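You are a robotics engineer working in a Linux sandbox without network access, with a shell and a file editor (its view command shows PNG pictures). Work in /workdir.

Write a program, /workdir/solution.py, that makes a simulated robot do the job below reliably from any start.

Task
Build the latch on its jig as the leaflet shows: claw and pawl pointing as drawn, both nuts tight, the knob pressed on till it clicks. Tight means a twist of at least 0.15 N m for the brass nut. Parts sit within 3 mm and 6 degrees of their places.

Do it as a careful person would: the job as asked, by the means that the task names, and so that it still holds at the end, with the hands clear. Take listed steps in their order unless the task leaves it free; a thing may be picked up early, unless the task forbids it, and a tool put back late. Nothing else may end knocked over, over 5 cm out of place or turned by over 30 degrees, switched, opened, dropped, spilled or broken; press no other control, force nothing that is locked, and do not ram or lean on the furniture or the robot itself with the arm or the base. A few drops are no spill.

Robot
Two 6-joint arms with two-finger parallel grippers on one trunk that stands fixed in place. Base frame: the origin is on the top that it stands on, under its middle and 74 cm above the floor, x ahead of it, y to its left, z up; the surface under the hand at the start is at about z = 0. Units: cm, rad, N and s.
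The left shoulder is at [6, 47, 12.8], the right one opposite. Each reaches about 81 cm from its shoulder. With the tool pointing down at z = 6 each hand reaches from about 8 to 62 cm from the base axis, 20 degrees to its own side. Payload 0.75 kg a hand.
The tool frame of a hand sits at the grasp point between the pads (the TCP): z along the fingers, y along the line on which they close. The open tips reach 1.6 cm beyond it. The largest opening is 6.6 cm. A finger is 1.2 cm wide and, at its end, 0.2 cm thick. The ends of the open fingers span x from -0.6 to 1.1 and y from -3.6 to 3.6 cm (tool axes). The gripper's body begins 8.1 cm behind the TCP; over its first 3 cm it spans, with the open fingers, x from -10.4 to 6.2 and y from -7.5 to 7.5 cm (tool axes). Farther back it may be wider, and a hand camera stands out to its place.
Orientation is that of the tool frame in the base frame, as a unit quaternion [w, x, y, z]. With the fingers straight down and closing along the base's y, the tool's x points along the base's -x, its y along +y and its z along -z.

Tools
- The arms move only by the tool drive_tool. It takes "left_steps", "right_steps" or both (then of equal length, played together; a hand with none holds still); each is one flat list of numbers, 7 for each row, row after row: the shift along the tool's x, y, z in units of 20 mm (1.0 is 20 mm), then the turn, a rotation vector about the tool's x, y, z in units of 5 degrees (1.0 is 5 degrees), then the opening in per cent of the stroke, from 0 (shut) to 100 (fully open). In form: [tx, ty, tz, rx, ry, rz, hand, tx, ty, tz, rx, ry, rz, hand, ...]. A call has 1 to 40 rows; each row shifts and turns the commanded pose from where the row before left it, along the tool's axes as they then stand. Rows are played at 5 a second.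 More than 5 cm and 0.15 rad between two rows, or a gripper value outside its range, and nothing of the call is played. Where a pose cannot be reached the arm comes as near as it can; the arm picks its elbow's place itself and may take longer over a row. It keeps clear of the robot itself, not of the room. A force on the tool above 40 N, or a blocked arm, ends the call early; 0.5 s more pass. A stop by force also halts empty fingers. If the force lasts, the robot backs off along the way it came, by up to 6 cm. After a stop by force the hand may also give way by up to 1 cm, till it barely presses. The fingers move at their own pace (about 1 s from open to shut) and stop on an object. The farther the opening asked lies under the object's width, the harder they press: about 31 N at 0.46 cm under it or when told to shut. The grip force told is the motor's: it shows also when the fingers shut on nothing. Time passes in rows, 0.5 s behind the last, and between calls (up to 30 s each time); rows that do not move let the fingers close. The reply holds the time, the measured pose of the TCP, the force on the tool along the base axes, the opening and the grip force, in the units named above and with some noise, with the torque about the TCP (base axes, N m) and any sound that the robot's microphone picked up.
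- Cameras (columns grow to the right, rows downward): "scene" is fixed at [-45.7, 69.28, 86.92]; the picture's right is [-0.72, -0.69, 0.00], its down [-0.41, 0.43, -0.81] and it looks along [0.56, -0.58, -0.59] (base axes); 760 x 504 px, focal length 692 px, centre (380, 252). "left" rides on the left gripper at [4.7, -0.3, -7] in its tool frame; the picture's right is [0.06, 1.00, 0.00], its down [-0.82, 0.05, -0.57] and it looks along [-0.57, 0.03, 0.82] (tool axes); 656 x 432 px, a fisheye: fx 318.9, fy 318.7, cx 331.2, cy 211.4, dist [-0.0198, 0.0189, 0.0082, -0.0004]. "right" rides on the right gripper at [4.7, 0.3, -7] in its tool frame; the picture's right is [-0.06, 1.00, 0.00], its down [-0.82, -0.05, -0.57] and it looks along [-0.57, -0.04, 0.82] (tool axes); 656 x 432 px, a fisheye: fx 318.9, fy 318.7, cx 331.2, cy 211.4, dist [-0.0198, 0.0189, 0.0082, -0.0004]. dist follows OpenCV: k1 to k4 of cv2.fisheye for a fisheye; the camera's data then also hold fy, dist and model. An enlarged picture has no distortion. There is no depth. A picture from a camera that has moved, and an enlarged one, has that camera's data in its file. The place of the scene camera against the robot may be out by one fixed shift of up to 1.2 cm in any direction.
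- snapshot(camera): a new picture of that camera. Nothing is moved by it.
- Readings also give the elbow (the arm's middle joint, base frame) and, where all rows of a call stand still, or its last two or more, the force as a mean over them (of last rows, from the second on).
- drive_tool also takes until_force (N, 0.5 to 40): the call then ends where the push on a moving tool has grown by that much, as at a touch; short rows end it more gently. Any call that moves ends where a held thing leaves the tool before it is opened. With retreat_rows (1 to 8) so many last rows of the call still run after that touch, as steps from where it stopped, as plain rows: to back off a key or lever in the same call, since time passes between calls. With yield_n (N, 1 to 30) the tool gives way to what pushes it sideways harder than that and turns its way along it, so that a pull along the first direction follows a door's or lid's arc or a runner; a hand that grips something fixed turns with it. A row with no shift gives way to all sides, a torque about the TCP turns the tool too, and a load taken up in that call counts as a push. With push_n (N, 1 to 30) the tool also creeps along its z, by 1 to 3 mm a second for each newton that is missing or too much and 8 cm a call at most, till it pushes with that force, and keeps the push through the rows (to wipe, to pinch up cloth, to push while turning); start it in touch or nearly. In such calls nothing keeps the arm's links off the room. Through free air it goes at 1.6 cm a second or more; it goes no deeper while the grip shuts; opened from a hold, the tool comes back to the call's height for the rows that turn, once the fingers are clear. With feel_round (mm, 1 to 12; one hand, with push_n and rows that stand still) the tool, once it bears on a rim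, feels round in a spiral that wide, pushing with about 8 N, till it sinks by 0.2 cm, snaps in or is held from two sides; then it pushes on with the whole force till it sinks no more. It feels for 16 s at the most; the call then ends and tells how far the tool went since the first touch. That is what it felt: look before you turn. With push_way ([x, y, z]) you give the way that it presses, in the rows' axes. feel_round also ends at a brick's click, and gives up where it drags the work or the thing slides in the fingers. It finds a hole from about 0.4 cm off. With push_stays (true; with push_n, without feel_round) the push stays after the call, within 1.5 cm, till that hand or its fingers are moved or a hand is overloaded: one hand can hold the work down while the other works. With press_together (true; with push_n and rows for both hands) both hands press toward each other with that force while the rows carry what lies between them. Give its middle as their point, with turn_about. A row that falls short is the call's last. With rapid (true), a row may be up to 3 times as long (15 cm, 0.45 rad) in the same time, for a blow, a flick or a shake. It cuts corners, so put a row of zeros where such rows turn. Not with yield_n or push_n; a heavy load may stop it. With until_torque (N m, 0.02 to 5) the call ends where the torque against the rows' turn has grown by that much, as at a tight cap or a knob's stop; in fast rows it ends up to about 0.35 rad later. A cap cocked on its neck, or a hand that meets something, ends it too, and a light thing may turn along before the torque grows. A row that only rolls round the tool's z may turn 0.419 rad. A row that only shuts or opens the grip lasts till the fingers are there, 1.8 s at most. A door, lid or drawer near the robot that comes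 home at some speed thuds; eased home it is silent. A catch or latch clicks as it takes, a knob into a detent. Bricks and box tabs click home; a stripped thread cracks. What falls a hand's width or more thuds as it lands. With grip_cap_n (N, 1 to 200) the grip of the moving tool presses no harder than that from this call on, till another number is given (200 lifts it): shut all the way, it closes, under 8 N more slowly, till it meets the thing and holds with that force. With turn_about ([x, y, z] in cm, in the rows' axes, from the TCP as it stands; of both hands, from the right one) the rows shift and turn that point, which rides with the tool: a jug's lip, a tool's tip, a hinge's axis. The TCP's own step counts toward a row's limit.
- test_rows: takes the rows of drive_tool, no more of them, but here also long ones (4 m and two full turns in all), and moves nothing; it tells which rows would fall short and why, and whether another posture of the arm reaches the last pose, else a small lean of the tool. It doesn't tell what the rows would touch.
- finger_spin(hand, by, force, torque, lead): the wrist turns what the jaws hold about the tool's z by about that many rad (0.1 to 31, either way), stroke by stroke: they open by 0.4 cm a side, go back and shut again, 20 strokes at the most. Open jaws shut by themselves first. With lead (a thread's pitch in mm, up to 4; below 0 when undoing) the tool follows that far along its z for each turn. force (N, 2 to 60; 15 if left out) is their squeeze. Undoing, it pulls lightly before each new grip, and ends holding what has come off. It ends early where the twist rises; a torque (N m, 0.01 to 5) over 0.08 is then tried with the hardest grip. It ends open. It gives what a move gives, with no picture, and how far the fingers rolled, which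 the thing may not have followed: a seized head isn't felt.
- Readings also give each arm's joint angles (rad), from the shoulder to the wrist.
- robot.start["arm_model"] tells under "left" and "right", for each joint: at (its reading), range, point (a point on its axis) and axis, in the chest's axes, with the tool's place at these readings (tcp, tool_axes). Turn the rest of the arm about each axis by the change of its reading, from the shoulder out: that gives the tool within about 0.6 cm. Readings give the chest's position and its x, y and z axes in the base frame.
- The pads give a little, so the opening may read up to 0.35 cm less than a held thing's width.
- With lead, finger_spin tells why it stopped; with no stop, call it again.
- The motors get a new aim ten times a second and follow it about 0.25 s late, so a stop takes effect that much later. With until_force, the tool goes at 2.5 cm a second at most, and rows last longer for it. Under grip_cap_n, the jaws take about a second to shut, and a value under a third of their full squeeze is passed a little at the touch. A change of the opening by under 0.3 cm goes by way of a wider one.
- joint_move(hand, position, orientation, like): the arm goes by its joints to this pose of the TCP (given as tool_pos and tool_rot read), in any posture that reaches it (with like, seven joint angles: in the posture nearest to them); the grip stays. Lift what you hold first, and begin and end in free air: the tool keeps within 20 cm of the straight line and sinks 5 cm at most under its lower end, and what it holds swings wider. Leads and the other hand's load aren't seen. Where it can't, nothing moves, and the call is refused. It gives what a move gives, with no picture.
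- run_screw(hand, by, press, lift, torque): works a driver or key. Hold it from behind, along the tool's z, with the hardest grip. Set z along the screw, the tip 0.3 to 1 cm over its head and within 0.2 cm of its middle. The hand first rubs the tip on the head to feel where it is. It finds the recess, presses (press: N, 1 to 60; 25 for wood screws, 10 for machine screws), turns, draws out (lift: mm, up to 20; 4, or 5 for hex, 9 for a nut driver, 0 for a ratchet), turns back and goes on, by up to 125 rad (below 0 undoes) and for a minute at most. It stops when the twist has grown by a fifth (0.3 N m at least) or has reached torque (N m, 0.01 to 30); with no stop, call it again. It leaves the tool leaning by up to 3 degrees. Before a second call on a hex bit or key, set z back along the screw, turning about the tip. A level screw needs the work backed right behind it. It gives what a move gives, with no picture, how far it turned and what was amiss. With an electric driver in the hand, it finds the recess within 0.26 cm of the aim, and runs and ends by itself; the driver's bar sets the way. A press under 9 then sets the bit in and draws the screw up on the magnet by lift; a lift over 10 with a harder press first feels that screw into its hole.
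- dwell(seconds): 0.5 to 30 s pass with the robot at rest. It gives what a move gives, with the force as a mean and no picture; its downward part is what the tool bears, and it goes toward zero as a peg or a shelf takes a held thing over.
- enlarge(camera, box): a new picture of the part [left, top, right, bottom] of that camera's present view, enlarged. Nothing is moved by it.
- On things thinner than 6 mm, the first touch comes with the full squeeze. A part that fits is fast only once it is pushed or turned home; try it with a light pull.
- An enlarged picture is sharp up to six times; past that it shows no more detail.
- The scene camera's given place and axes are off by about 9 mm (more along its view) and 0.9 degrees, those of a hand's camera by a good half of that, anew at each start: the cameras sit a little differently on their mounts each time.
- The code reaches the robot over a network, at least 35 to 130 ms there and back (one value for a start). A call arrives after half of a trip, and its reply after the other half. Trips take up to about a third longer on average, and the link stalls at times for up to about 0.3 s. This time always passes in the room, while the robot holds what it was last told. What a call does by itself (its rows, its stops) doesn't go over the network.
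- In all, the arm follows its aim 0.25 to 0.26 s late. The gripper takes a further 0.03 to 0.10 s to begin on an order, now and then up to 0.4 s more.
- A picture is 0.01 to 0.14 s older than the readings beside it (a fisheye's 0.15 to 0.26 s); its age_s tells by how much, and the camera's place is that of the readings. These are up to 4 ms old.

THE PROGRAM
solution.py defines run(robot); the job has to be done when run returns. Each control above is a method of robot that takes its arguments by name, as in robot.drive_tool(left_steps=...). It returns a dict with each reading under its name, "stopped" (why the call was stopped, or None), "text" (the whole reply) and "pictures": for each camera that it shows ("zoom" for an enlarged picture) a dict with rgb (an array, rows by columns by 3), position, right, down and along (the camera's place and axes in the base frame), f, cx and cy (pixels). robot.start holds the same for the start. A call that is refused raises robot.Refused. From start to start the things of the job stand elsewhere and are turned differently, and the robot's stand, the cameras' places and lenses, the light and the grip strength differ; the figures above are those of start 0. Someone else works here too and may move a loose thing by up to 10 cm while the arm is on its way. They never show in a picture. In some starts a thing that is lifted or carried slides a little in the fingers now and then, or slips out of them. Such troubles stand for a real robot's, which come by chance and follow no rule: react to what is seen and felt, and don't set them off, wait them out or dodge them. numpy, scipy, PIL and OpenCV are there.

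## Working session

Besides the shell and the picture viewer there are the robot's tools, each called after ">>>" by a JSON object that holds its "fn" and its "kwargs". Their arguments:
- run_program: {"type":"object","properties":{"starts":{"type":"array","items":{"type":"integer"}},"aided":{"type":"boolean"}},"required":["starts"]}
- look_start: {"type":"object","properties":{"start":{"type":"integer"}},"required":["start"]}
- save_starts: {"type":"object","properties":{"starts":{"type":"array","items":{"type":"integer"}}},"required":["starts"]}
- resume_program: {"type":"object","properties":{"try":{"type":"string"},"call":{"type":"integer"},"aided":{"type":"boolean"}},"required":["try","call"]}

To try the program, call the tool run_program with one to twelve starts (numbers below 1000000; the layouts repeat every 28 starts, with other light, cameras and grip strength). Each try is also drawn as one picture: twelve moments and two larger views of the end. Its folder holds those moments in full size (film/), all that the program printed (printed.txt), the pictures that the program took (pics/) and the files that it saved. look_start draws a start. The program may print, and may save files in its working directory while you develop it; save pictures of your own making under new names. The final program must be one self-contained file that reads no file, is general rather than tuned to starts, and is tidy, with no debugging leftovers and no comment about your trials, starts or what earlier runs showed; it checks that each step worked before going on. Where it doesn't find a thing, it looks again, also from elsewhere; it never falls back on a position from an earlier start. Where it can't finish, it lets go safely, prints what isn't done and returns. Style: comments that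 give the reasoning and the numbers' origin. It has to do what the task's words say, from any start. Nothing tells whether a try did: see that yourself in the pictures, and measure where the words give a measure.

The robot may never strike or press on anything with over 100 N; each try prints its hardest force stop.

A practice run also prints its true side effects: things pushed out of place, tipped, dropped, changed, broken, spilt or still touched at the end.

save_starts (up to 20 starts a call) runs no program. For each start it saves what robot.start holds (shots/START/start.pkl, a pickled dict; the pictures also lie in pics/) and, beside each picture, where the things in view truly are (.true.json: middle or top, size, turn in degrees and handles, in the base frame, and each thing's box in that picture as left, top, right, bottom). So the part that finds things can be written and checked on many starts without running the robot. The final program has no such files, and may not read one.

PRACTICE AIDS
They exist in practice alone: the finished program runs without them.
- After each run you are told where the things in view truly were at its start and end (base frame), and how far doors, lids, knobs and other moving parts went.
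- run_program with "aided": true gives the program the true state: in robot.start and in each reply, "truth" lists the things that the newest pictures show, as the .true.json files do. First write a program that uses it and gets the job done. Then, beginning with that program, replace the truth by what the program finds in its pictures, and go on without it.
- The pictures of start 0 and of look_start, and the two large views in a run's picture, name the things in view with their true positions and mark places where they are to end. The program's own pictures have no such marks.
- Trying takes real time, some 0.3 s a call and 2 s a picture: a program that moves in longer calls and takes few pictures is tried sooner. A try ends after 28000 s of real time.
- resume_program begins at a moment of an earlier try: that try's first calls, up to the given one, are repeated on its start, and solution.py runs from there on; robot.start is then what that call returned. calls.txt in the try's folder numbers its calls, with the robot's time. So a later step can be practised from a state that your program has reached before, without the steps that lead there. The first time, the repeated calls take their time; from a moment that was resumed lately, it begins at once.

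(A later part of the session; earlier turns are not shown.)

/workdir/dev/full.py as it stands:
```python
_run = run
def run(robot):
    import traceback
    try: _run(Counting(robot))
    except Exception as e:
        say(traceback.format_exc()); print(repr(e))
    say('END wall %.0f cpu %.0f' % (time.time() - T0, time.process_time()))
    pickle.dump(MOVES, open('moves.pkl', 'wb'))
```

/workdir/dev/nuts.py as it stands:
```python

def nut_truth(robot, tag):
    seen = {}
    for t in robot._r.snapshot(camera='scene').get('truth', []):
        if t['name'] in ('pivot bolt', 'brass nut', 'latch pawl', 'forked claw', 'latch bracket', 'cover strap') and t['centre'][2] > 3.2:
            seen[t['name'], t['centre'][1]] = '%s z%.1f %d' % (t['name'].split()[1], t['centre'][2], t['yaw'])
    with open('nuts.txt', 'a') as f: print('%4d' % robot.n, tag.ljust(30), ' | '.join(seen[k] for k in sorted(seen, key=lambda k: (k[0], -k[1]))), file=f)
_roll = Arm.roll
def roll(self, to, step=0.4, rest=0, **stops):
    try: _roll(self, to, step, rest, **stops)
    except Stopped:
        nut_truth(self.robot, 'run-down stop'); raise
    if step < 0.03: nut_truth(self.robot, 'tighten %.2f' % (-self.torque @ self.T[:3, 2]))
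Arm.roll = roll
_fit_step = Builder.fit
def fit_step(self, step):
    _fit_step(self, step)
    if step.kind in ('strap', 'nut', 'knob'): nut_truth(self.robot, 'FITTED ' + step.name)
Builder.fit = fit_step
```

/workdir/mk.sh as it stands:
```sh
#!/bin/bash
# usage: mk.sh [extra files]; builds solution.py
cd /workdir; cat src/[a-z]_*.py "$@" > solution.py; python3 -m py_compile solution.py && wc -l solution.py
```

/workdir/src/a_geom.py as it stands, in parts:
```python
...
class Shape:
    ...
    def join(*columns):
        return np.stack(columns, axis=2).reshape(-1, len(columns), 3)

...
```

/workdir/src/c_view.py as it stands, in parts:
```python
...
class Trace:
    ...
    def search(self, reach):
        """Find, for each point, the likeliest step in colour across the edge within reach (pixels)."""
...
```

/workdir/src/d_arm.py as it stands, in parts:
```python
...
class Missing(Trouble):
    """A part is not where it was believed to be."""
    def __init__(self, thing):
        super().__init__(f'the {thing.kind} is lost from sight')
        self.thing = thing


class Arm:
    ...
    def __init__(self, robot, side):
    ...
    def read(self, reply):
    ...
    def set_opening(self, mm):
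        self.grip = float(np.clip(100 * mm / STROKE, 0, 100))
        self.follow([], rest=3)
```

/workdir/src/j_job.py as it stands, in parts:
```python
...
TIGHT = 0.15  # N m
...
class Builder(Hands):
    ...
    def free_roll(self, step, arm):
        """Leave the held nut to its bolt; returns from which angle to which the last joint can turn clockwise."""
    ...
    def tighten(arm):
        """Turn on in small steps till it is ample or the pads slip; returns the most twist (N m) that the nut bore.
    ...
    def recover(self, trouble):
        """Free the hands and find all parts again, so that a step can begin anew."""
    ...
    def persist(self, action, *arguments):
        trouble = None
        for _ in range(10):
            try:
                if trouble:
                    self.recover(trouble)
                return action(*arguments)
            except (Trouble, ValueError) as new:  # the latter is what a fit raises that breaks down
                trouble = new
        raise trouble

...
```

```bash
cd /workdir && cp old/final_043.py solution.py && cat runs/050_start289/log.txt | cut -c1-200
```

```text
aim 0.020 q6 1.7850 twist -0.019 sd 0.019 [-0.03 -0.01 -0.   -0.02 -0.05 -0.  ]
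aim 0.040 q6 1.7687 twist 0.039 sd 0.016 [0.04 0.04 0.06 0.05 0.03 0.01]
aim 0.060 q6 1.7492 twist 0.047 sd 0.027 [0.09 0.06 0.05 0.02 0.02 0.03]
aim 0.080 q6 1.7283 twist 0.069 sd 0.014 [0.08 0.08 0.08 0.07 0.06 0.04]
aim 0.100 q6 1.7203 twist 0.144 sd 0.023 [0.16 0.16 0.14 0.16 0.14 0.1 ]
aim 0.120 q6 1.6953 twist 0.128 sd 0.025 [0.15 0.1  0.12 0.16 0.12 0.11]
aim 0.140 q6 1.6862 twist 0.158 sd 0.032 [0.19 0.18 0.16 0.18 0.15 0.1 ]
aim 0.160 q6 1.6597 twist 0.180 sd 0.028 [0.22 0.17 0.21 0.16 0.18 0.14]
aim 0.156 q6 1.6550 twist 0.080 sd 0.027 [0.12 0.08 0.08 0.03 0.07 0.09]
aim 0.152 q6 1.6550 twist 0.063 sd 0.024 [0.1  0.03 0.06 0.05 0.06 0.07]
aim 0.148 q6 1.6550 twist 0.065 sd 0.026 [0.04 0.11 0.07 0.08 0.04 0.07]
aim 0.144 q6 1.6557 twist 0.033 sd 0.024 [0.02 0.06 0.02 0.02 0.02 0.07]
aim 0.140 q6 1.6648 twist -0.020 sd 0.023 [-0.04 -0.04 -0.05 -0.01  0.    0.  ]
aim 0.136 q6 1.6690 twist 0.008 sd 0.024 [-0.    0.   -0.01 -0.01  0.01  0.06]
aim 0.132 q6 1.6710 twist -0.000 sd 0.024 [ 0.    0.02  0.03  0.01 -0.03 -0.02]
aim 0.128 q6 1.6720 twist 0.027 sd 0.016 [0.02 0.03 0.03 0.06 0.02 0.01]
aim 0.113 q6 1.6760 twist -0.090 sd 0.029 [-0.14 -0.06 -0.1  -0.08 -0.1  -0.07]
aim 0.098 q6 1.6948 twist -0.091 sd 0.021 [-0.07 -0.1  -0.12 -0.1  -0.07 -0.08]
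aim 0.083 q6 1.7003 twist -0.085 sd 0.024 [-0.13 -0.09 -0.06 -0.07 -0.07 -0.09]
aim 0.068 q6 1.7182 twist -0.074 sd 0.019 [-0.09 -0.08 -0.1  -0.06 -0.06 -0.06]

aim 0.088 q6 1.7210 twist -0.005 sd 0.029 [-0.04 -0.01  0.04  0.01 -0.04  0.01]
aim 0.108 q6 1.7072 twist 0.111 sd 0.025 [0.11 0.15 0.11 0.12 0.08 0.09]
aim 0.128 q6 1.6910 twist 0.090 sd 0.020 [0.11 0.1  0.1  0.08 0.09 0.05]
aim 0.148 q6 1.6743 twist 0.159 sd 0.040 [0.21 0.18 0.17 0.14 0.16 0.09]
aim 0.168 q6 1.6628 twist 0.194 sd 0.031 [0.21 0.17 0.22 0.18 0.15 0.23]
aim 0.188 q6 1.6365 twist 0.208 sd 0.025 [0.23 0.24 0.21 0.19 0.18 0.19]
aim 0.208 q6 1.6245 twist 0.213 sd 0.041 [0.27 0.25 0.2  0.2  0.21 0.15]
aim 0.228 q6 1.6038 twist 0.220 sd 0.035 [0.27 0.21 0.25 0.2  0.2  0.18]
aim 0.224 q6 1.5937 twist 0.167 sd 0.017 [0.19 0.18 0.17 0.16 0.16 0.15]
aim 0.220 q6 1.5920 twist 0.076 sd 0.013 [0.07 0.09 0.06 0.08 0.07 0.08]
aim 0.216 q6 1.5920 twist 0.075 sd 0.032 [0.13 0.05 0.06 0.08 0.05 0.09]
aim 0.212 q6 1.5920 twist 0.081 sd 0.026 [0.09 0.09 0.04 0.06 0.1  0.11]
aim 0.208 q6 1.5922 twist 0.034 sd 0.016 [0.04 0.04 0.03 0.06 0.03 0.01]
aim 0.204 q6 1.5933 twist 0.010 sd 0.012 [ 0.01 -0.01  0.02  0.02 -0.    0.02]
aim 0.200 q6 1.5967 twist 0.033 sd 0.024 [ 0.03  0.06  0.05 -0.01  0.03  0.04]
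aim 0.196 q6 1.6042 twist -0.037 sd 0.041 [-0.05 -0.08 -0.06  0.01 -0.06  0.01]
aim 0.181 q6 1.6083 twist -0.042 sd 0.026 [-0.06 -0.07 -0.06 -0.02 -0.04 -0.01]
aim 0.166 q6 1.6275 twist -0.061 sd 0.012 [-0.08 -0.08 -0.06 -0.05 -0.05 -0.05]
aim 0.151 q6 1.6342 twist -0.095 sd 0.019 [-0.11 -0.11 -0.09 -0.09 -0.1  -0.06]
aim 0.136 q6 1.6543 twist -0.079 sd 0.025 [-0.12 -0.09 -0.05 -0.07 -0.07 -0.06]

clock: 890.2
left_tool_pos: [27.95, 6.81, 6.93]
left_tool_rot: [-0.035, -0.287, 0.957, 0.001]
left_wrist_force: [1.1, -1.8, 2.8]
left_mean force: [0.6, -1.35, 2.87]
left_torque: [0.17, -0.02, 0.17]
left_opening: 1.93
left_gripper_force: 28.0
left_joint angles: [1.042, 0.438, 0.0, 1.496, 0.072, 1.23, 1.599]
left_elbow: [15.29, 31.58, 37.66]
right_tool_pos: [34.75, -47.31, 19.77]
right_tool_rot: [0.075, 0.004, 0.997, -0.001]
right_wrist_force: [-0.6, 0.2, 0.2]
right_mean force: [-0.42, -0.12, -0.03]
right_torque: [-0.02, 0.01, 0.0]
right_opening: 3.08
right_gripper_force: 0.0
right_joint angles: [-0.009, -0.326, 0.0, 2.018, -0.002, 1.3, 0.0]
right_elbow: [2.01, -46.85, 43.03]
left joints allow a turn about the tool's z of: [4.538, -1.396]
chest position: [-0.0, -0.0, 12.82]
chest axes: [[1.0, 0.0, 0.0], [0.0, 1.0, 0.0], [0.0, 0.0, 1.0]]
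aim 0.186 q6 1.6140 twist 0.010 sd 0.023 [ 0.01 -0.01  0.04 -0.02  0.03  0.01]
aim 0.236 q6 1.5730 twist 0.011 sd 0.030 [ 0.07  0.01 -0.01  0.01  0.01 -0.01]
aim 0.286 q6 1.5180 twist -0.007 sd 0.025 [ 0.01 -0.02 -0.05 -0.01  0.    0.02]
aim 0.236 q6 1.5620 twist 0.004 sd 0.017 [-0.01  0.02 -0.01  0.    0.02 -0.02]
aim 0.186 q6 1.6090 twist -0.032 sd 0.022 [-0.05 -0.06 -0.02 -0.02 -0.   -0.04]
aim 0.136 q6 1.6560 twist -0.045 sd 0.028 [-0.04 -0.08 -0.03 -0.08 -0.02 -0.02]
[np.float64(-0.083), np.float64(-0.027), np.float64(-0.014), np.float64(-0.016), np.float64(0.032), np.float64(0.022), np.float64(-0.019), np.float64(0.021)]
```

```bash
cd /workdir && cat > dev/curve.py <<'E'
import numpy as np
from scipy.spatial.transform import Rotation
def run(robot):
    r = robot.start
    side = min(('left', 'right'), key=lambda s: r[s + '_tool_pos'][2])
    out = open('log.txt', 'w')
    def show(tag, r):
        w, x, y, z = r[side + '_tool_rot']
        R = Rotation.from_quat([x, y, z, w]).as_matrix()
        seen = {}
        for t in robot.snapshot(camera='scene').get('truth', []):
            if t['name'] in ('pivot bolt', 'brass nut', 'latch pawl', 'latch bracket') and t['centre'][1] > 2 and t['centre'][2] > 3: seen[t['name'].split()[1]] = int(t['yaw'])
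        print(tag, 'q6 %.3f' % r[side + '_joint angles'][6], 'twist %5.2f' % (-np.array(r[side + '_torque']) @ R[:, 2]), 'open', r[side + '_opening'], seen, 'rel', (seen.get('nut', 0) - seen.get('bolt', 0)) % 360, file=out, flush=True)
    def go(d, n):
        for i in range(n):
            show('%+.2f' % d, robot.drive_tool(**{side + '_steps': [0, 0, 0, 0, 0, np.degrees(d / 2) / 5, 0] * 2 + [0] * 14}))
    show('grip', robot.drive_tool(**{side + '_steps': [0] * 21}))
    go(0.05, 6)
    go(-0.05, 24)
    go(0.05, 28)
    robot.drive_tool(**{side + '_steps': [0, 0, 0, 0, 0, 0, 46] * 4})
    show('up', robot.drive_tool(**{side + '_steps': [0, 0, -0.5, 0, 0, 0, 46] * 4}))
E
cp dev/curve.py solution.py
```

```text
(no output)
```

>>> {"fn": "resume_program", "kwargs": {"try": "045_start289", "call": 388, "aided": true}}

```text
start 289: the program ran to its end; ended at 806 s after 121 calls; force stops 0; side effects: none; picture: runs/051_start289/film.png
truly, at the start (base frame, cm): latch bracket middle [18.9, 23.2, 2.3], turned -91.0 degrees; pivot bolt middle [29.7, 20.2, 1.8], turned -67.0 degrees; pivot bolt middle [9.8, 4.8, 1.8], turned -102.0 degrees; forked claw middle [37.3, 11.2, 0.4], turned 45.0 degrees; latch pawl middle [15.5, -11.5, 1.0], turned 173.0 degrees; cover strap middle [29.7, -15.4, 1.4], turned -99.0 degrees; brass nut middle [17.6, 7.2, 0.8], turned -131.0 degrees; brass nut middle [15.8, -27.1, 0.8], turned -159.0 degrees; release knob middle [13.7, -1.3, 1.3], turned 115.0 degrees; leaflet middle [52.5, 4.7, 13.3], turned -90.0 degrees; strap rest middle [29.7, -15.4, 0.6], turned -99.0 degrees; bracket rest middle [14.7, 24.2, 0.6], turned -65.0 degrees
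truly, at the end (base frame, cm): latch bracket middle [28.5, 3.1, 4.1], turned -90.0 degrees; pivot bolt middle [27.6, 6.1, 4.0], turned -152.0 degrees; pivot bolt middle [28.3, -0.7, 4.0], turned 30.0 degrees; forked claw middle [26.6, -0.5, 3.7], turned -90.0 degrees; latch pawl middle [28.9, 5.1, 4.3], turned -90.0 degrees; cover strap middle [28.0, 2.7, 4.3], turned -84.0 degrees; brass nut middle [27.6, 6.1, 5.3], turned 126.0 degrees; brass nut middle [15.8, -27.1, 0.8], turned -159.0 degrees; release knob middle [13.7, -1.3, 1.3], turned 115.0 degrees; bracket rest middle [14.7, 24.2, 0.6], turned -65.0 degrees; leaflet middle [52.5, 4.7, 13.3], turned -90.0 degrees; strap rest middle [29.7, -15.5, 0.6], turned -100.0 degrees
```

```bash
cd /workdir && cp old/final_043.py solution.py && cat runs/051_start289/log.txt | tr -d "'{}" | cut -c1-200
```

```text
grip q6 1.796 twist -0.08 open 1.94 bracket: -90, bolt: -154, pawl: -90, nut: 128 rel 282
+0.05 q6 1.765 twist  0.03 open 1.92 bracket: -90, bolt: -154, pawl: -90, nut: 128 rel 282
+0.05 q6 1.723 twist  0.12 open 1.92 bracket: -91, bolt: -155, pawl: -91, nut: 127 rel 282
+0.05 q6 1.682 twist  0.22 open 1.92 bracket: -92, bolt: -155, pawl: -92, nut: 126 rel 281
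+0.05 q6 1.639 twist  0.29 open 1.92 bracket: -92, bolt: -155, pawl: -92, nut: 125 rel 280
+0.05 q6 1.600 twist  0.41 open 1.92 bracket: -92, bolt: -155, pawl: -92, nut: 124 rel 279
+0.05 q6 1.548 twist  0.38 open 1.96 bracket: -92, bolt: -156, pawl: -92, nut: 122 rel 278
-0.05 q6 1.555 twist  0.08 open 1.94 bracket: -92, bolt: -155, pawl: -92, nut: 122 rel 277
-0.05 q6 1.593 twist -0.02 open 1.92 bracket: -92, bolt: -155, pawl: -92, nut: 122 rel 277
-0.05 q6 1.642 twist -0.10 open 1.91 bracket: -91, bolt: -155, pawl: -91, nut: 123 rel 278
-0.05 q6 1.674 twist -0.26 open 1.91 bracket: -90, bolt: -154, pawl: -90, nut: 124 rel 278
-0.05 q6 1.719 twist -0.26 open 1.94 bracket: -90, bolt: -154, pawl: -90, nut: 125 rel 279
-0.05 q6 1.766 twist -0.32 open 1.95 bracket: -90, bolt: -154, pawl: -90, nut: 127 rel 281
-0.05 q6 1.819 twist -0.28 open 1.95 bracket: -90, bolt: -154, pawl: -90, nut: 130 rel 284
-0.05 q6 1.873 twist -0.28 open 1.95 bracket: -90, bolt: -154, pawl: -90, nut: 133 rel 287
-0.05 q6 1.922 twist -0.24 open 1.95 bracket: -90, bolt: -153, pawl: -90, nut: 136 rel 289
-0.05 q6 1.974 twist -0.16 open 1.95 bracket: -90, bolt: -153, pawl: -90, nut: 139 rel 292
-0.05 q6 2.032 twist -0.18 open 1.95 bracket: -90, bolt: -153, pawl: -90, nut: 142 rel 295
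-0.05 q6 2.080 twist -0.16 open 1.95 bracket: -90, bolt: -153, pawl: -90, nut: 145 rel 298
-0.05 q6 2.135 twist -0.13 open 1.95 bracket: -90, bolt: -153, pawl: -90, nut: 148 rel 301
-0.05 q6 2.183 twist -0.16 open 1.95 bracket: -90, bolt: -153, pawl: -90, nut: 151 rel 304
-0.05 q6 2.234 twist -0.09 open 1.94 bracket: -90, bolt: -153, pawl: -90, nut: 154 rel 307
-0.05 q6 2.281 twist -0.12 open 1.94 bracket: -90, bolt: -152, pawl: -90, nut: 157 rel 309
-0.05 q6 2.335 twist -0.14 open 1.94 bracket: -90, bolt: -152, pawl: -90, nut: 160 rel 312
-0.05 q6 2.389 twist -0.09 open 1.94 bracket: -90, bolt: -152, pawl: -90, nut: 163 rel 315
-0.05 q6 2.442 twist -0.08 open 1.94 bracket: -90, bolt: -152, pawl: -90, nut: 166 rel 318
-0.05 q6 2.491 twist -0.12 open 1.94 bracket: -90, bolt: -151, pawl: -90, nut: 169 rel 320
-0.05 q6 2.541 twist -0.06 open 1.94 bracket: -90, bolt: -150, pawl: -90, nut: 172 rel 322
-0.05 q6 2.588 twist -0.08 open 1.94 bracket: -90, bolt: -150, pawl: -90, nut: 175 rel 325
-0.05 q6 2.637 twist -0.12 open 1.94 bracket: -90, bolt: -150, pawl: -90, nut: 177 rel 327
-0.05 q6 2.686 twist -0.11 open 1.94 bracket: -90, bolt: -150, pawl: -90, nut: -180 rel 330
+0.05 q6 2.655 twist  0.02 open 1.94 bracket: -90, bolt: -150, pawl: -90, nut: 179 rel 329
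+0.05 q6 2.606 twist  0.04 open 1.94 bracket: -90, bolt: -150, pawl: -90, nut: 176 rel 326
+0.05 q6 2.559 twist  0.02 open 1.94 bracket: -90, bolt: -150, pawl: -90, nut: 174 rel 324
+0.05 q6 2.510 twist  0.09 open 1.94 bracket: -90, bolt: -150, pawl: -90, nut: 171 rel 321
+0.05 q6 2.459 twist  0.02 open 1.94 bracket: -90, bolt: -150, pawl: -90, nut: 168 rel 318
+0.05 q6 2.409 twist  0.03 open 1.94 bracket: -90, bolt: -150, pawl: -90, nut: 165 rel 315
+0.05 q6 2.361 twist  0.04 open 1.94 bracket: -90, bolt: -150, pawl: -90, nut: 163 rel 313
+0.05 q6 2.309 twist  0.07 open 1.94 bracket: -90, bolt: -150, pawl: -90, nut: 160 rel 310
+0.05 q6 2.265 twist  0.08 open 1.94 bracket: -90, bolt: -150, pawl: -90, nut: 158 rel 308
+0.05 q6 2.217 twist  0.07 open 1.94 bracket: -90, bolt: -151, pawl: -90, nut: 155 rel 306
+0.05 q6 2.164 twist  0.08 open 1.94 bracket: -91, bolt: -151, pawl: -90, nut: 152 rel 303
+0.05 q6 2.121 twist  0.11 open 1.94 bracket: -91, bolt: -151, pawl: -90, nut: 150 rel 301
+0.05 q6 2.072 twist  0.14 open 1.94 bracket: -91, bolt: -152, pawl: -91, nut: 147 rel 299
+0.05 q6 2.023 twist  0.14 open 1.94 bracket: -92, bolt: -152, pawl: -92, nut: 144 rel 296
+0.05 q6 1.981 twist  0.17 open 1.94 bracket: -92, bolt: -153, pawl: -92, nut: 142 rel 295
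+0.05 q6 1.925 twist  0.17 open 1.94 bracket: -92, bolt: -153, pawl: -92, nut: 139 rel 292
+0.05 q6 1.880 twist  0.22 open 1.94 bracket: -92, bolt: -153, pawl: -92, nut: 137 rel 290
+0.05 q6 1.834 twist  0.23 open 1.94 bracket: -92, bolt: -153, pawl: -92, nut: 135 rel 288
+0.05 q6 1.785 twist  0.22 open 1.94 bracket: -92, bolt: -153, pawl: -92, nut: 133 rel 286
+0.05 q6 1.737 twist  0.27 open 1.94 bracket: -92, bolt: -153, pawl: -92, nut: 130 rel 283
+0.05 q6 1.691 twist  0.30 open 1.95 bracket: -92, bolt: -153, pawl: -92, nut: 129 rel 282
+0.05 q6 1.644 twist  0.34 open 1.89 bracket: -92, bolt: -153, pawl: -92, nut: 127 rel 280
+0.05 q6 1.595 twist  0.31 open 1.9 bracket: -92, bolt: -153, pawl: -92, nut: 126 rel 279
+0.05 q6 1.538 twist  0.31 open 1.98 bracket: -92, bolt: -153, pawl: -92, nut: 126 rel 279
+0.05 q6 1.485 twist  0.29 open 1.99 bracket: -92, bolt: -153, pawl: -92, nut: 125 rel 278
+0.05 q6 1.433 twist  0.27 open 2.01 bracket: -92, bolt: -153, pawl: -92, nut: 125 rel 278
+0.05 q6 1.384 twist  0.27 open 2.02 bracket: -92, bolt: -153, pawl: -92, nut: 125 rel 278
+0.05 q6 1.333 twist  0.23 open 2.03 bracket: -92, bolt: -153, pawl: -92, nut: 125 rel 278
up q6 1.306 twist -0.03 open 3.03 bracket: -90, bolt: -152, pawl: -90, nut: 126 rel 278
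```

```bash
cd /workdir && sed -n 222,252p src/j_job.py; grep -n "Missing" src/*.py; sed -n 15,42p src/d_arm.py; sed -n 1720,1835p solution.py; cat final.py
```

```text
    def tighten(arm):
        """Turn on in small steps till it is ample or the pads slip; returns the most twist (N m) that the nut bore.

        How much the pads can twist rises and falls as the knurl passes under them, once in 45 degrees.
        """
        most = 0.0
        with contextlib.suppress(Trouble):  # the pads may roll off the nut, or the wrist give up
            for _ in range(18):
                arm.roll(arm.wanted[5] + 0.05 * arm.sign[5], step=0.026, rest=2)
                twisting = -arm.torque @ arm.T[:3, 2] - 0.08  # the wrist's own friction is in the reading
                most = max(most, twisting)
                note('tighten', arm.torque, arm.force, arm.q[5], arm.opening)
                if most > 2 * TIGHT or (most > 1.3 * TIGHT and twisting < most):
                    break
        return most

    def screw_on(self, step, arm):
        """Run the nut down stroke by stroke. The wrist alone turns, so the hand stays over the bolt."""
        back, ahead = self.free_roll(step, arm)
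        for _ in range(math.ceil(55 / abs(ahead - back)) + 2):  # 55 rad are half as much again as the thread has
            self.grip_anew(step, arm, back, 1)
            try:
                arm.roll(ahead, until_torque=TIGHT)
                note('stroke', arm.torque, arm.force, arm.opening)
            except Stopped:
                # For the hard turn the nut has to sit in the middle of the pads, not at the tool's axis.
                self.grip_anew(step, arm, np.clip(arm.q[5], *sorted((back, ahead - 0.6 * arm.sign[5]))), 3)
                if self.tighten(arm) > 1.3 * TIGHT:
                    return arm.set_opening(30)
        raise Trouble(f'the {step.name} does not get tight')

src/d_arm.py:33:class Missing(Trouble):
src/d_arm.py:208:            raise Missing(self.load)
src/i_hands.py:38:            raise Missing(thing)
src/i_hands.py:52:            raise Missing(thing)
src/i_hands.py:108:            raise Missing(thing)
src/j_job.py:83:                raise Missing(thing)
src/j_job.py:345:            raise Missing(thing)
src/j_job.py:423:        lost = trouble.thing if isinstance(trouble, Missing) else None
STIFFNESS = np.array([100, 120, 100, 25, 25, 25]) * 1000
# The hand as balls in the tool's frame (x, y, z, radius): rail, motor, wrist and the two cameras.
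HAND = np.array([(0, 50, -96, 34), (0, -50, -96, 34), (0, 0, -100, 40), (0, 0, -150, 45), (0, 0, -200, 45),
                 (47, 0, -80, 17), (-45, 0, -135, 25), (-77, 0, -112, 36)], float)


class Trouble(Exception):
    """Something did not go as planned; the step may be tried again."""


class Stopped(Trouble):
    """The robot ended a move early."""


class Refusal(Trouble):
    """The robot would not begin a move."""


class Missing(Trouble):
    """A part is not where it was believed to be."""

    def __init__(self, thing):
        super().__init__(f'the {thing.kind} is lost from sight')
        self.thing = thing


class Arm:
    """One arm: its joints, how far their readings are off, and where it has been told to be."""
# ----------------------------------------------------------------------------------------------
FINGERTIPS = [(3.8, y, TIP) for y in (-15, 15)]
SLIDE = (4, 1, 7), (4, 12, 4)  # how a part can stray between the pads (mm and degrees, in the tool's axes)
ASKEW = (3, 3, 7), (8, 8, 10)  # how a part may lie on the jig if it has not gone home
SWUNG = (2, 2, 0.2), (0.2, 0.2, 10)  # how a lever may have moved on its bolt


class Hands(Planner):
    def look(self, arm, thing, around=(), stray=None):
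        """One picture of the thing and of what is around it; says whether the thing was made out."""
        view = self.picture(arm, thing.middle(), max(thing.shape.radius() + 25, 75 * bool(around)))
        for other in around:
            self.see(arm, view, other, least=0.6)
        return self.see(arm, view, thing, least=0.6, stray=stray)

    @staticmethod
    def creep(arm, T, distances, away=UP):
        """Near a pose by way of these distances from it, correcting the aim at each; False if held back.

        Friction swallows a small step back, but joints that keep turning one way follow any correction.
        """
        for mm in distances:
            arm.follow(arm.line(shift(*mm * away) @ T, 4), rest=1)
            if apart(arm.T, shift(*mm * away) @ T, FINGERTIPS).mean(0) @ away > 3.5 and arm.force @ away > 6:
                return False
            arm.learn_lag(0.5)
        return True

    def refind(self, arm, thing):
        """Look at a part that lies loose, allowing that it has been moved a little."""
        self.filter.loosen(thing, *lying_doubt(thing, 2, 3))
        if not self.look(arm, thing, stray=ASKEW if thing.holder else lying_doubt(thing, 6, 8)):
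            raise Missing(thing)

    def take_hold(self, thing, arm, grip):
        self.travel(arm, arm.joints_for(thing.T @ grip.T @ shift(0, 0, -STANDOFF), slack=0.05), grip.width + SPARE)
        self.refind(arm, thing)
        if self.effort(arm, thing.T, grip, self.obstacles(arm, ignore=[thing]), STANDOFF, least=-1.5) == math.inf:
            raise Trouble(f'the {thing.kind} needs another grip')
        away = -(thing.T @ grip.T)[:3, 2]
        # The last look is from just over the part, so that the arm's errors have no way left to change.
        self.creep(arm, thing.T @ grip.T, (28, 20), away)
        self.filter.loosen(thing, 0.2, 0.3)
        if not self.look(arm, thing, stray=lying_doubt(thing, 4, 6)):
            raise Missing(thing)
        if not self.creep(arm, thing.T @ grip.T, (13, 8, 4), away):
            raise Trouble(f'the fingers are held back over the {thing.kind}')
        arm.follow(arm.line(thing.T @ grip.T, 2), rest=1)
        if arm.force[2] > 15:  # the fingertips bear on something, and would jam as they close
            arm.follow(arm.line(raised(arm.T, 1), 4), rest=1)
        arm.set_opening(0)
        if not max(grip.width - 4, 1) < arm.opening < grip.width + 3:
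            arm.set_opening(grip.width + SPARE)
            raise Trouble(f'the fingers did not close well on the {thing.kind}')
        self.filter.hand_over(thing, arm)
        arm.load = thing
        self.filter.loosen(thing, (0.4, 1.0, 0.4), 2.0)

    def pick(self, thing, arm, grip):
        self.take_hold(thing, arm, grip)
        arm.follow(arm.line(raised(arm.T, STANDOFF), 6), rest=2)
        self.check_load(arm)

    def sees_load(self, arm, around=(), touched=False):
        """See how the part sits in the fingers. It may slide at any time, and a touch swings it between the pads."""
        thing = arm.load
        pinch = apply(inv(thing.local), (3.8, 0, TIP - 3))
        self.filter.loosen(thing, 0.5 if touched else 0.15, (0.5, 4.0 if touched else 0.7, 0.5), pinch)
        if thing.kind == 'bolt':  # its shank is round, so little keeps it from turning between the pads
            self.filter.loosen(thing, 0, (0, 0, 6), axes=thing.local[:3, :3])
        return self.look(arm, thing, around, SLIDE) or self.look(arm, thing, stray=1.8 * np.array(SLIDE))

    def check_load(self, arm, around=(), touched=False):
        if not self.sees_load(arm, around, touched):
            raise Trouble(f'the {arm.load.kind} cannot be made out in the hand')

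    def let_go(self, arm, holder, spare=SPARE):
        thing, arm.load = arm.load, None
        self.filter.hand_over(thing, holder)
        arm.set_opening(arm.opening + 1 + spare)

    @staticmethod
    def back_out(arm, mm):
        arm.follow(arm.line(arm.T @ shift(0, 0, -mm), 6), rest=2)

    def set_down(self, arm, T):
        """Put what the hand holds on the table at T. It goes down till it touches, wherever it sits in the fingers."""
        thing = arm.load
        self.travel(arm, arm.joints_for(raised(T, 35) @ inv(thing.local), slack=0.09))
        heights = (14, 8, 4) if self.sees_load(arm) else range(28, 0, -4)
        if self.creep(arm, T @ inv(thing.local), heights):
            arm.follow(arm.line(raised(T, -0.5) @ inv(thing.local), 2), rest=2)
        self.let_go(arm, None)
        thing.local, thing.propped = thing.shape.resting(T), KINDS[thing.kind].propped
        tumble = np.linalg.norm(apart(thing.local, T, thing.shape.middle()))
        self.filter.put(thing, None, thing.local, *lying_doubt(thing, 3 + tumble / 4, 4 + tumble / 3))
        self.back_out(arm, RISE[thing.kind])
        stray = lying_doubt(thing, 6, 8)
        if not ((tumble < 5 and self.look(arm, thing, stray=stray)) or self.look_again(thing, stray)):
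            raise Missing(thing)

    def put_away(self, arm):
        """Set down what the hand holds, flat if this grip allows it, on the handiest free place within reach."""
        thing, obstacles = arm.load, self.obstacles(arm, parked=True)
        grip = Grip(inv(thing.local), arm.opening, 0.0)
        for lie, spot in itertools.product((thing.shape.resting(thing.T), thing.T), self.free_spots(thing)):
            poses = lying_at(thing, lie, spot)
            efforts = [(self.effort(arm, raised(T, 3), grip, obstacles, STANDOFF), T) for T in poses]
            effort, T = min(efforts, key=lambda pair: pair[0])
            if effort < 3 and self.permitted(arm, T @ grip.T):
                return self.set_down(arm, T)
        raise Trouble(f'there is no place for the {thing.kind}')


# ----------------------------------------------------------------------------------------------
# The latch, in the leaflet's order.
"""Builds the tidy solution.py from src/."""
import ast, glob, re, sys
head = open('src/0_head.txt').read()
text = ''.join(open(p).read() for p in sorted(glob.glob('src/[a-z]_*.py')))
lines = [l for l in text.split('\n') if not re.match(r'\s*(note|checkpoint)\(.*\)$', l) and not l.endswith('# dev')]
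text = head + '\n'.join(lines)
tree = ast.parse(text)
open('solution.py', 'w').write(text)
for n, l in enumerate(text.split('\n'), 1):
    if len(l) > 120: print('long', n, len(l), l.strip()[:70])
    if re.search(r'\bnote\(|checkpoint|open\(|pickle|truth|DEV', l): print('dev', n, l)
    if '#' in l and re.search(r'\b(starts?|trials?|runs?|tries|try)\b', l.split('#', 1)[1]): print('word', n, l.strip())
stores, loads = {}, set()
for node in ast.walk(tree):
    if isinstance(node, ast.Name): (loads.add(node.id) if isinstance(node.ctx, ast.Load) else stores.setdefault(node.id, node.lineno))
    elif isinstance(node, ast.Attribute): (loads.add(node.attr) if isinstance(node.ctx, ast.Load) else stores.setdefault(node.attr, node.lineno))
    elif isinstance(node, (ast.FunctionDef, ast.ClassDef)): stores.setdefault(node.name, node.lineno)
    elif isinstance(node, (ast.Import, ast.ImportFrom)):
        for a in node.names: stores.setdefault(a.asname or a.name, node.lineno)
print('unused', {k: v for k, v in stores.items() if k not in loads and not k.startswith('_') and k != 'run'})
for f in ast.walk(tree):
    if isinstance(f, ast.FunctionDef):
        names = [n for n in ast.walk(f) if isinstance(n, ast.Name)]
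        used = {n.id for n in names if isinstance(n.ctx, ast.Load)}
        idle = ({n.id for n in names if isinstance(n.ctx, ast.Store)} | {a.arg for a in f.args.args}) - used - {'_', 'self'}
        if idle: print('idle in', f.name, idle)
print(len(lines), 'lines')
```

```bash
cd /workdir && python3 - <<'E'
import glob,re,numpy as np
peaks=[]
for f in sorted(glob.glob('runs/0[34]*_start*/log.txt')):
    seq=[];rounds=[]
    for l in list(open(f))+['x']:
        m=re.search(r'tighten \[([^\]]*)\] \[[^\]]*\] (\S+) (\S+)',l)
        if m: seq.append((float(m.group(1).split()[2]),float(m.group(3))))
        elif seq and '! call' not in l: rounds.append(seq); seq=[]
    for s in rounds: peaks.append((max(t for t,_ in s),f.split('/')[1],s))
p=np.array([x[0] for x in peaks]); print(len(p), np.percentile(p,[0,2,5,10,25,50,75,100]))
for x in sorted(peaks,key=lambda x:x[0])[:30]: print(x[0],x[1],' '.join('%.2f/%.1f'%t for t in x[2]))
E
```

```text
145 [0.28 0.28 0.29 0.3  0.33 0.38 0.4  0.48]
0.28 032_start201 0.09/19.3 0.14/19.3 0.14/19.2 0.13/19.2 0.19/19.2 0.18/19.2 0.22/19.2 0.22/19.2 0.28/19.2 0.24/19.2
0.28 032_start201 0.11/20.2 0.03/20.1 0.05/19.9 0.01/19.7 0.00/19.1 0.15/19.1 0.17/19.1 0.15/19.1 0.20/19.1 0.28/19.1 0.25/19.1
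0.28 035_start223 0.16/19.1 0.28/19.2 0.26/19.2
0.28 037_start229 0.19/19.1 0.25/19.1 0.25/19.3 0.28/19.4 0.25/19.8
0.28 041_start249 0.21/20.2 0.28/20.2 0.22/20.3
0.28 048_start285 0.01/19.5 -0.04/19.4 0.07/19.4 0.14/19.3 0.14/19.3 0.16/19.3 0.22/19.3 0.20/19.3 0.22/19.3 0.28/19.3 0.26/19.3
0.29 035_start214 0.21/20.4 0.27/20.2 0.24/20.3 0.17/20.3 0.15/20.3 0.13/20.3 0.04/20.4 0.05/20.2 0.04/20.0 -0.03/19.2 0.07/19.1 0.18/19.0 0.29/19.0 0.28/19.1
0.29 041_start252 0.09/19.2 0.19/19.2 0.29/19.3 0.28/19.6
0.29 042_start261 0.23/20.4 0.29/20.5 0.27/20.4
0.29 042_start265 0.23/19.7 0.29/19.7 0.26/20.0
0.29 042_start269 0.28/19.4 0.29/19.5 0.27/19.8
0.29 042_start270 0.01/19.7 0.01/19.2 0.11/19.1 0.15/19.1 0.14/19.1 0.18/19.1 0.19/19.1 0.21/19.1 0.25/19.1 0.29/19.1 0.28/19.1
0.29 048_start284 0.29/19.0 0.27/19.0
0.3 032_start211 0.17/19.0 0.22/19.0 0.25/19.0 0.30/19.0 0.30/19.0
0.3 035_start213 0.20/19.7 0.29/19.7 0.30/19.7 0.27/20.4
0.3 035_start223 0.08/19.1 0.18/19.2 0.30/19.2 0.28/19.3
0.3 041_start251 0.19/19.0 0.19/19.0 0.23/19.0 0.30/19.0 0.28/19.0
0.3 041_start253 0.09/19.7 0.03/19.7 0.01/19.3 0.11/19.2 0.12/18.9 0.11/18.9 0.18/18.9 0.22/18.9 0.25/18.9 0.22/18.9 0.30/18.9 0.29/18.9
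0.3 041_start257 0.27/20.0 0.29/20.2 0.30/20.1 0.26/20.5
0.3 048_start295 0.10/20.4 0.04/20.0 0.00/19.7 -0.02/19.5 -0.04/19.3 0.11/19.1 0.13/19.2 0.19/19.2 0.24/19.2 0.30/19.2 0.27/19.2
0.31 032_start204 0.24/19.3 0.26/19.3 0.31/19.3 0.31/19.3
0.31 035_start217 0.15/20.1 0.25/20.1 0.25/20.2 0.19/20.2 0.16/20.2 0.10/20.2 0.07/20.2 0.02/19.9 0.01/20.1 -0.02/19.2 0.06/19.3 0.18/19.2 0.31/19.2 0.30/19.1
0.31 035_start219 0.18/20.2 0.19/20.2 0.14/20.2 0.14/20.1 0.10/20.1 0.08/20.0 0.00/19.6 0.01/19.1 0.14/19.4 0.23/19.4 0.31/19.4 0.28/19.4
0.31 037_start226 0.15/20.6 0.18/20.4 0.16/20.4 0.20/20.4 0.10/20.4 0.05/20.3 0.08/20.0 -0.01/19.9 -0.02/19.1 0.16/18.8 0.19/18.8 0.27/18.8 0.31/18.8 0.29/18.9
0.31 037_start233 -0.09/19.3 0.06/19.1 0.16/19.0 0.06/19.0 0.14/19.0 0.11/19.0 0.20/19.0 0.25/19.0 0.27/19.0 0.31/19.0 0.26/19.0
0.31 041_start254 0.18/19.7 0.24/19.7 0.30/19.8 0.31/19.8 0.26/19.6
0.31 048_start289 0.21/20.3 0.31/20.3 0.25/20.4
0.32 035_start220 0.12/19.1 0.32/19.1 0.32/19.1
0.32 035_start222 0.23/19.1 0.32/19.1 0.32/19.1
0.32 037_start224 0.20/19.1 0.32/19.2 0.31/19.2
```

```bash
cd /workdir && python3 - <<'E'
def sub(path, a, b):
    s = open(path).read(); assert s.count(a) == 1, (path, a, s.count(a)); open(path, 'w').write(s.replace(a, b))
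j = 'src/j_job.py'
sub(j, '''    def tighten(arm):
        """Turn on in small steps till it is ample or the pads slip; returns the most twist (N m) that the nut bore.
''', '''    def tighten(arm, enough):
        """Turn on in small steps till it is ample or the pads slip; says whether the nut bore enough twist (N m).
''')
sub(j, '''(most > 1.3 * TIGHT and twisting < most):
                    break
        return most
''', '''(most > enough and twisting < most):
                    break
        return most > enough
''')
sub(j, '''        back, ahead = self.free_roll(step, arm)
        for _ in range(math.ceil(55''', '''        back, ahead = self.free_roll(step, arm)
        margin = 0.1  # N m: four times the reading's scatter, and twice will do if the grip can give no more
        for _ in range(math.ceil(55''')
sub(j, '''                if self.tighten(arm) > 1.3 * TIGHT:
                    return arm.set_opening(30)
''', '''                if self.tighten(arm, TIGHT + margin):
                    return arm.set_opening(30)
                margin = max(margin - 0.02, 0.05)
''')
sub(j, '''                if trouble:
                    self.recover(trouble)
''', '''                if trouble:
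                    print(f'Beginning the step again: {trouble}.')
                    self.recover(trouble)
''')
d = 'src/d_arm.py'
sub(d, '''    def __init__(self, thing):
        super().__init__(f'the {thing.kind} is lost from sight')
''', '''    def __init__(self, thing, how='is not where it was'):
        super().__init__(f'the {thing.kind} {how}')
''')
sub(d, "raise Missing(self.load)", "raise Missing(self.load, 'has slipped out of the fingers')")
E
./mk.sh dev/log.py dev/nuts.py dev/full.py
```

```text
2447 solution.py
```

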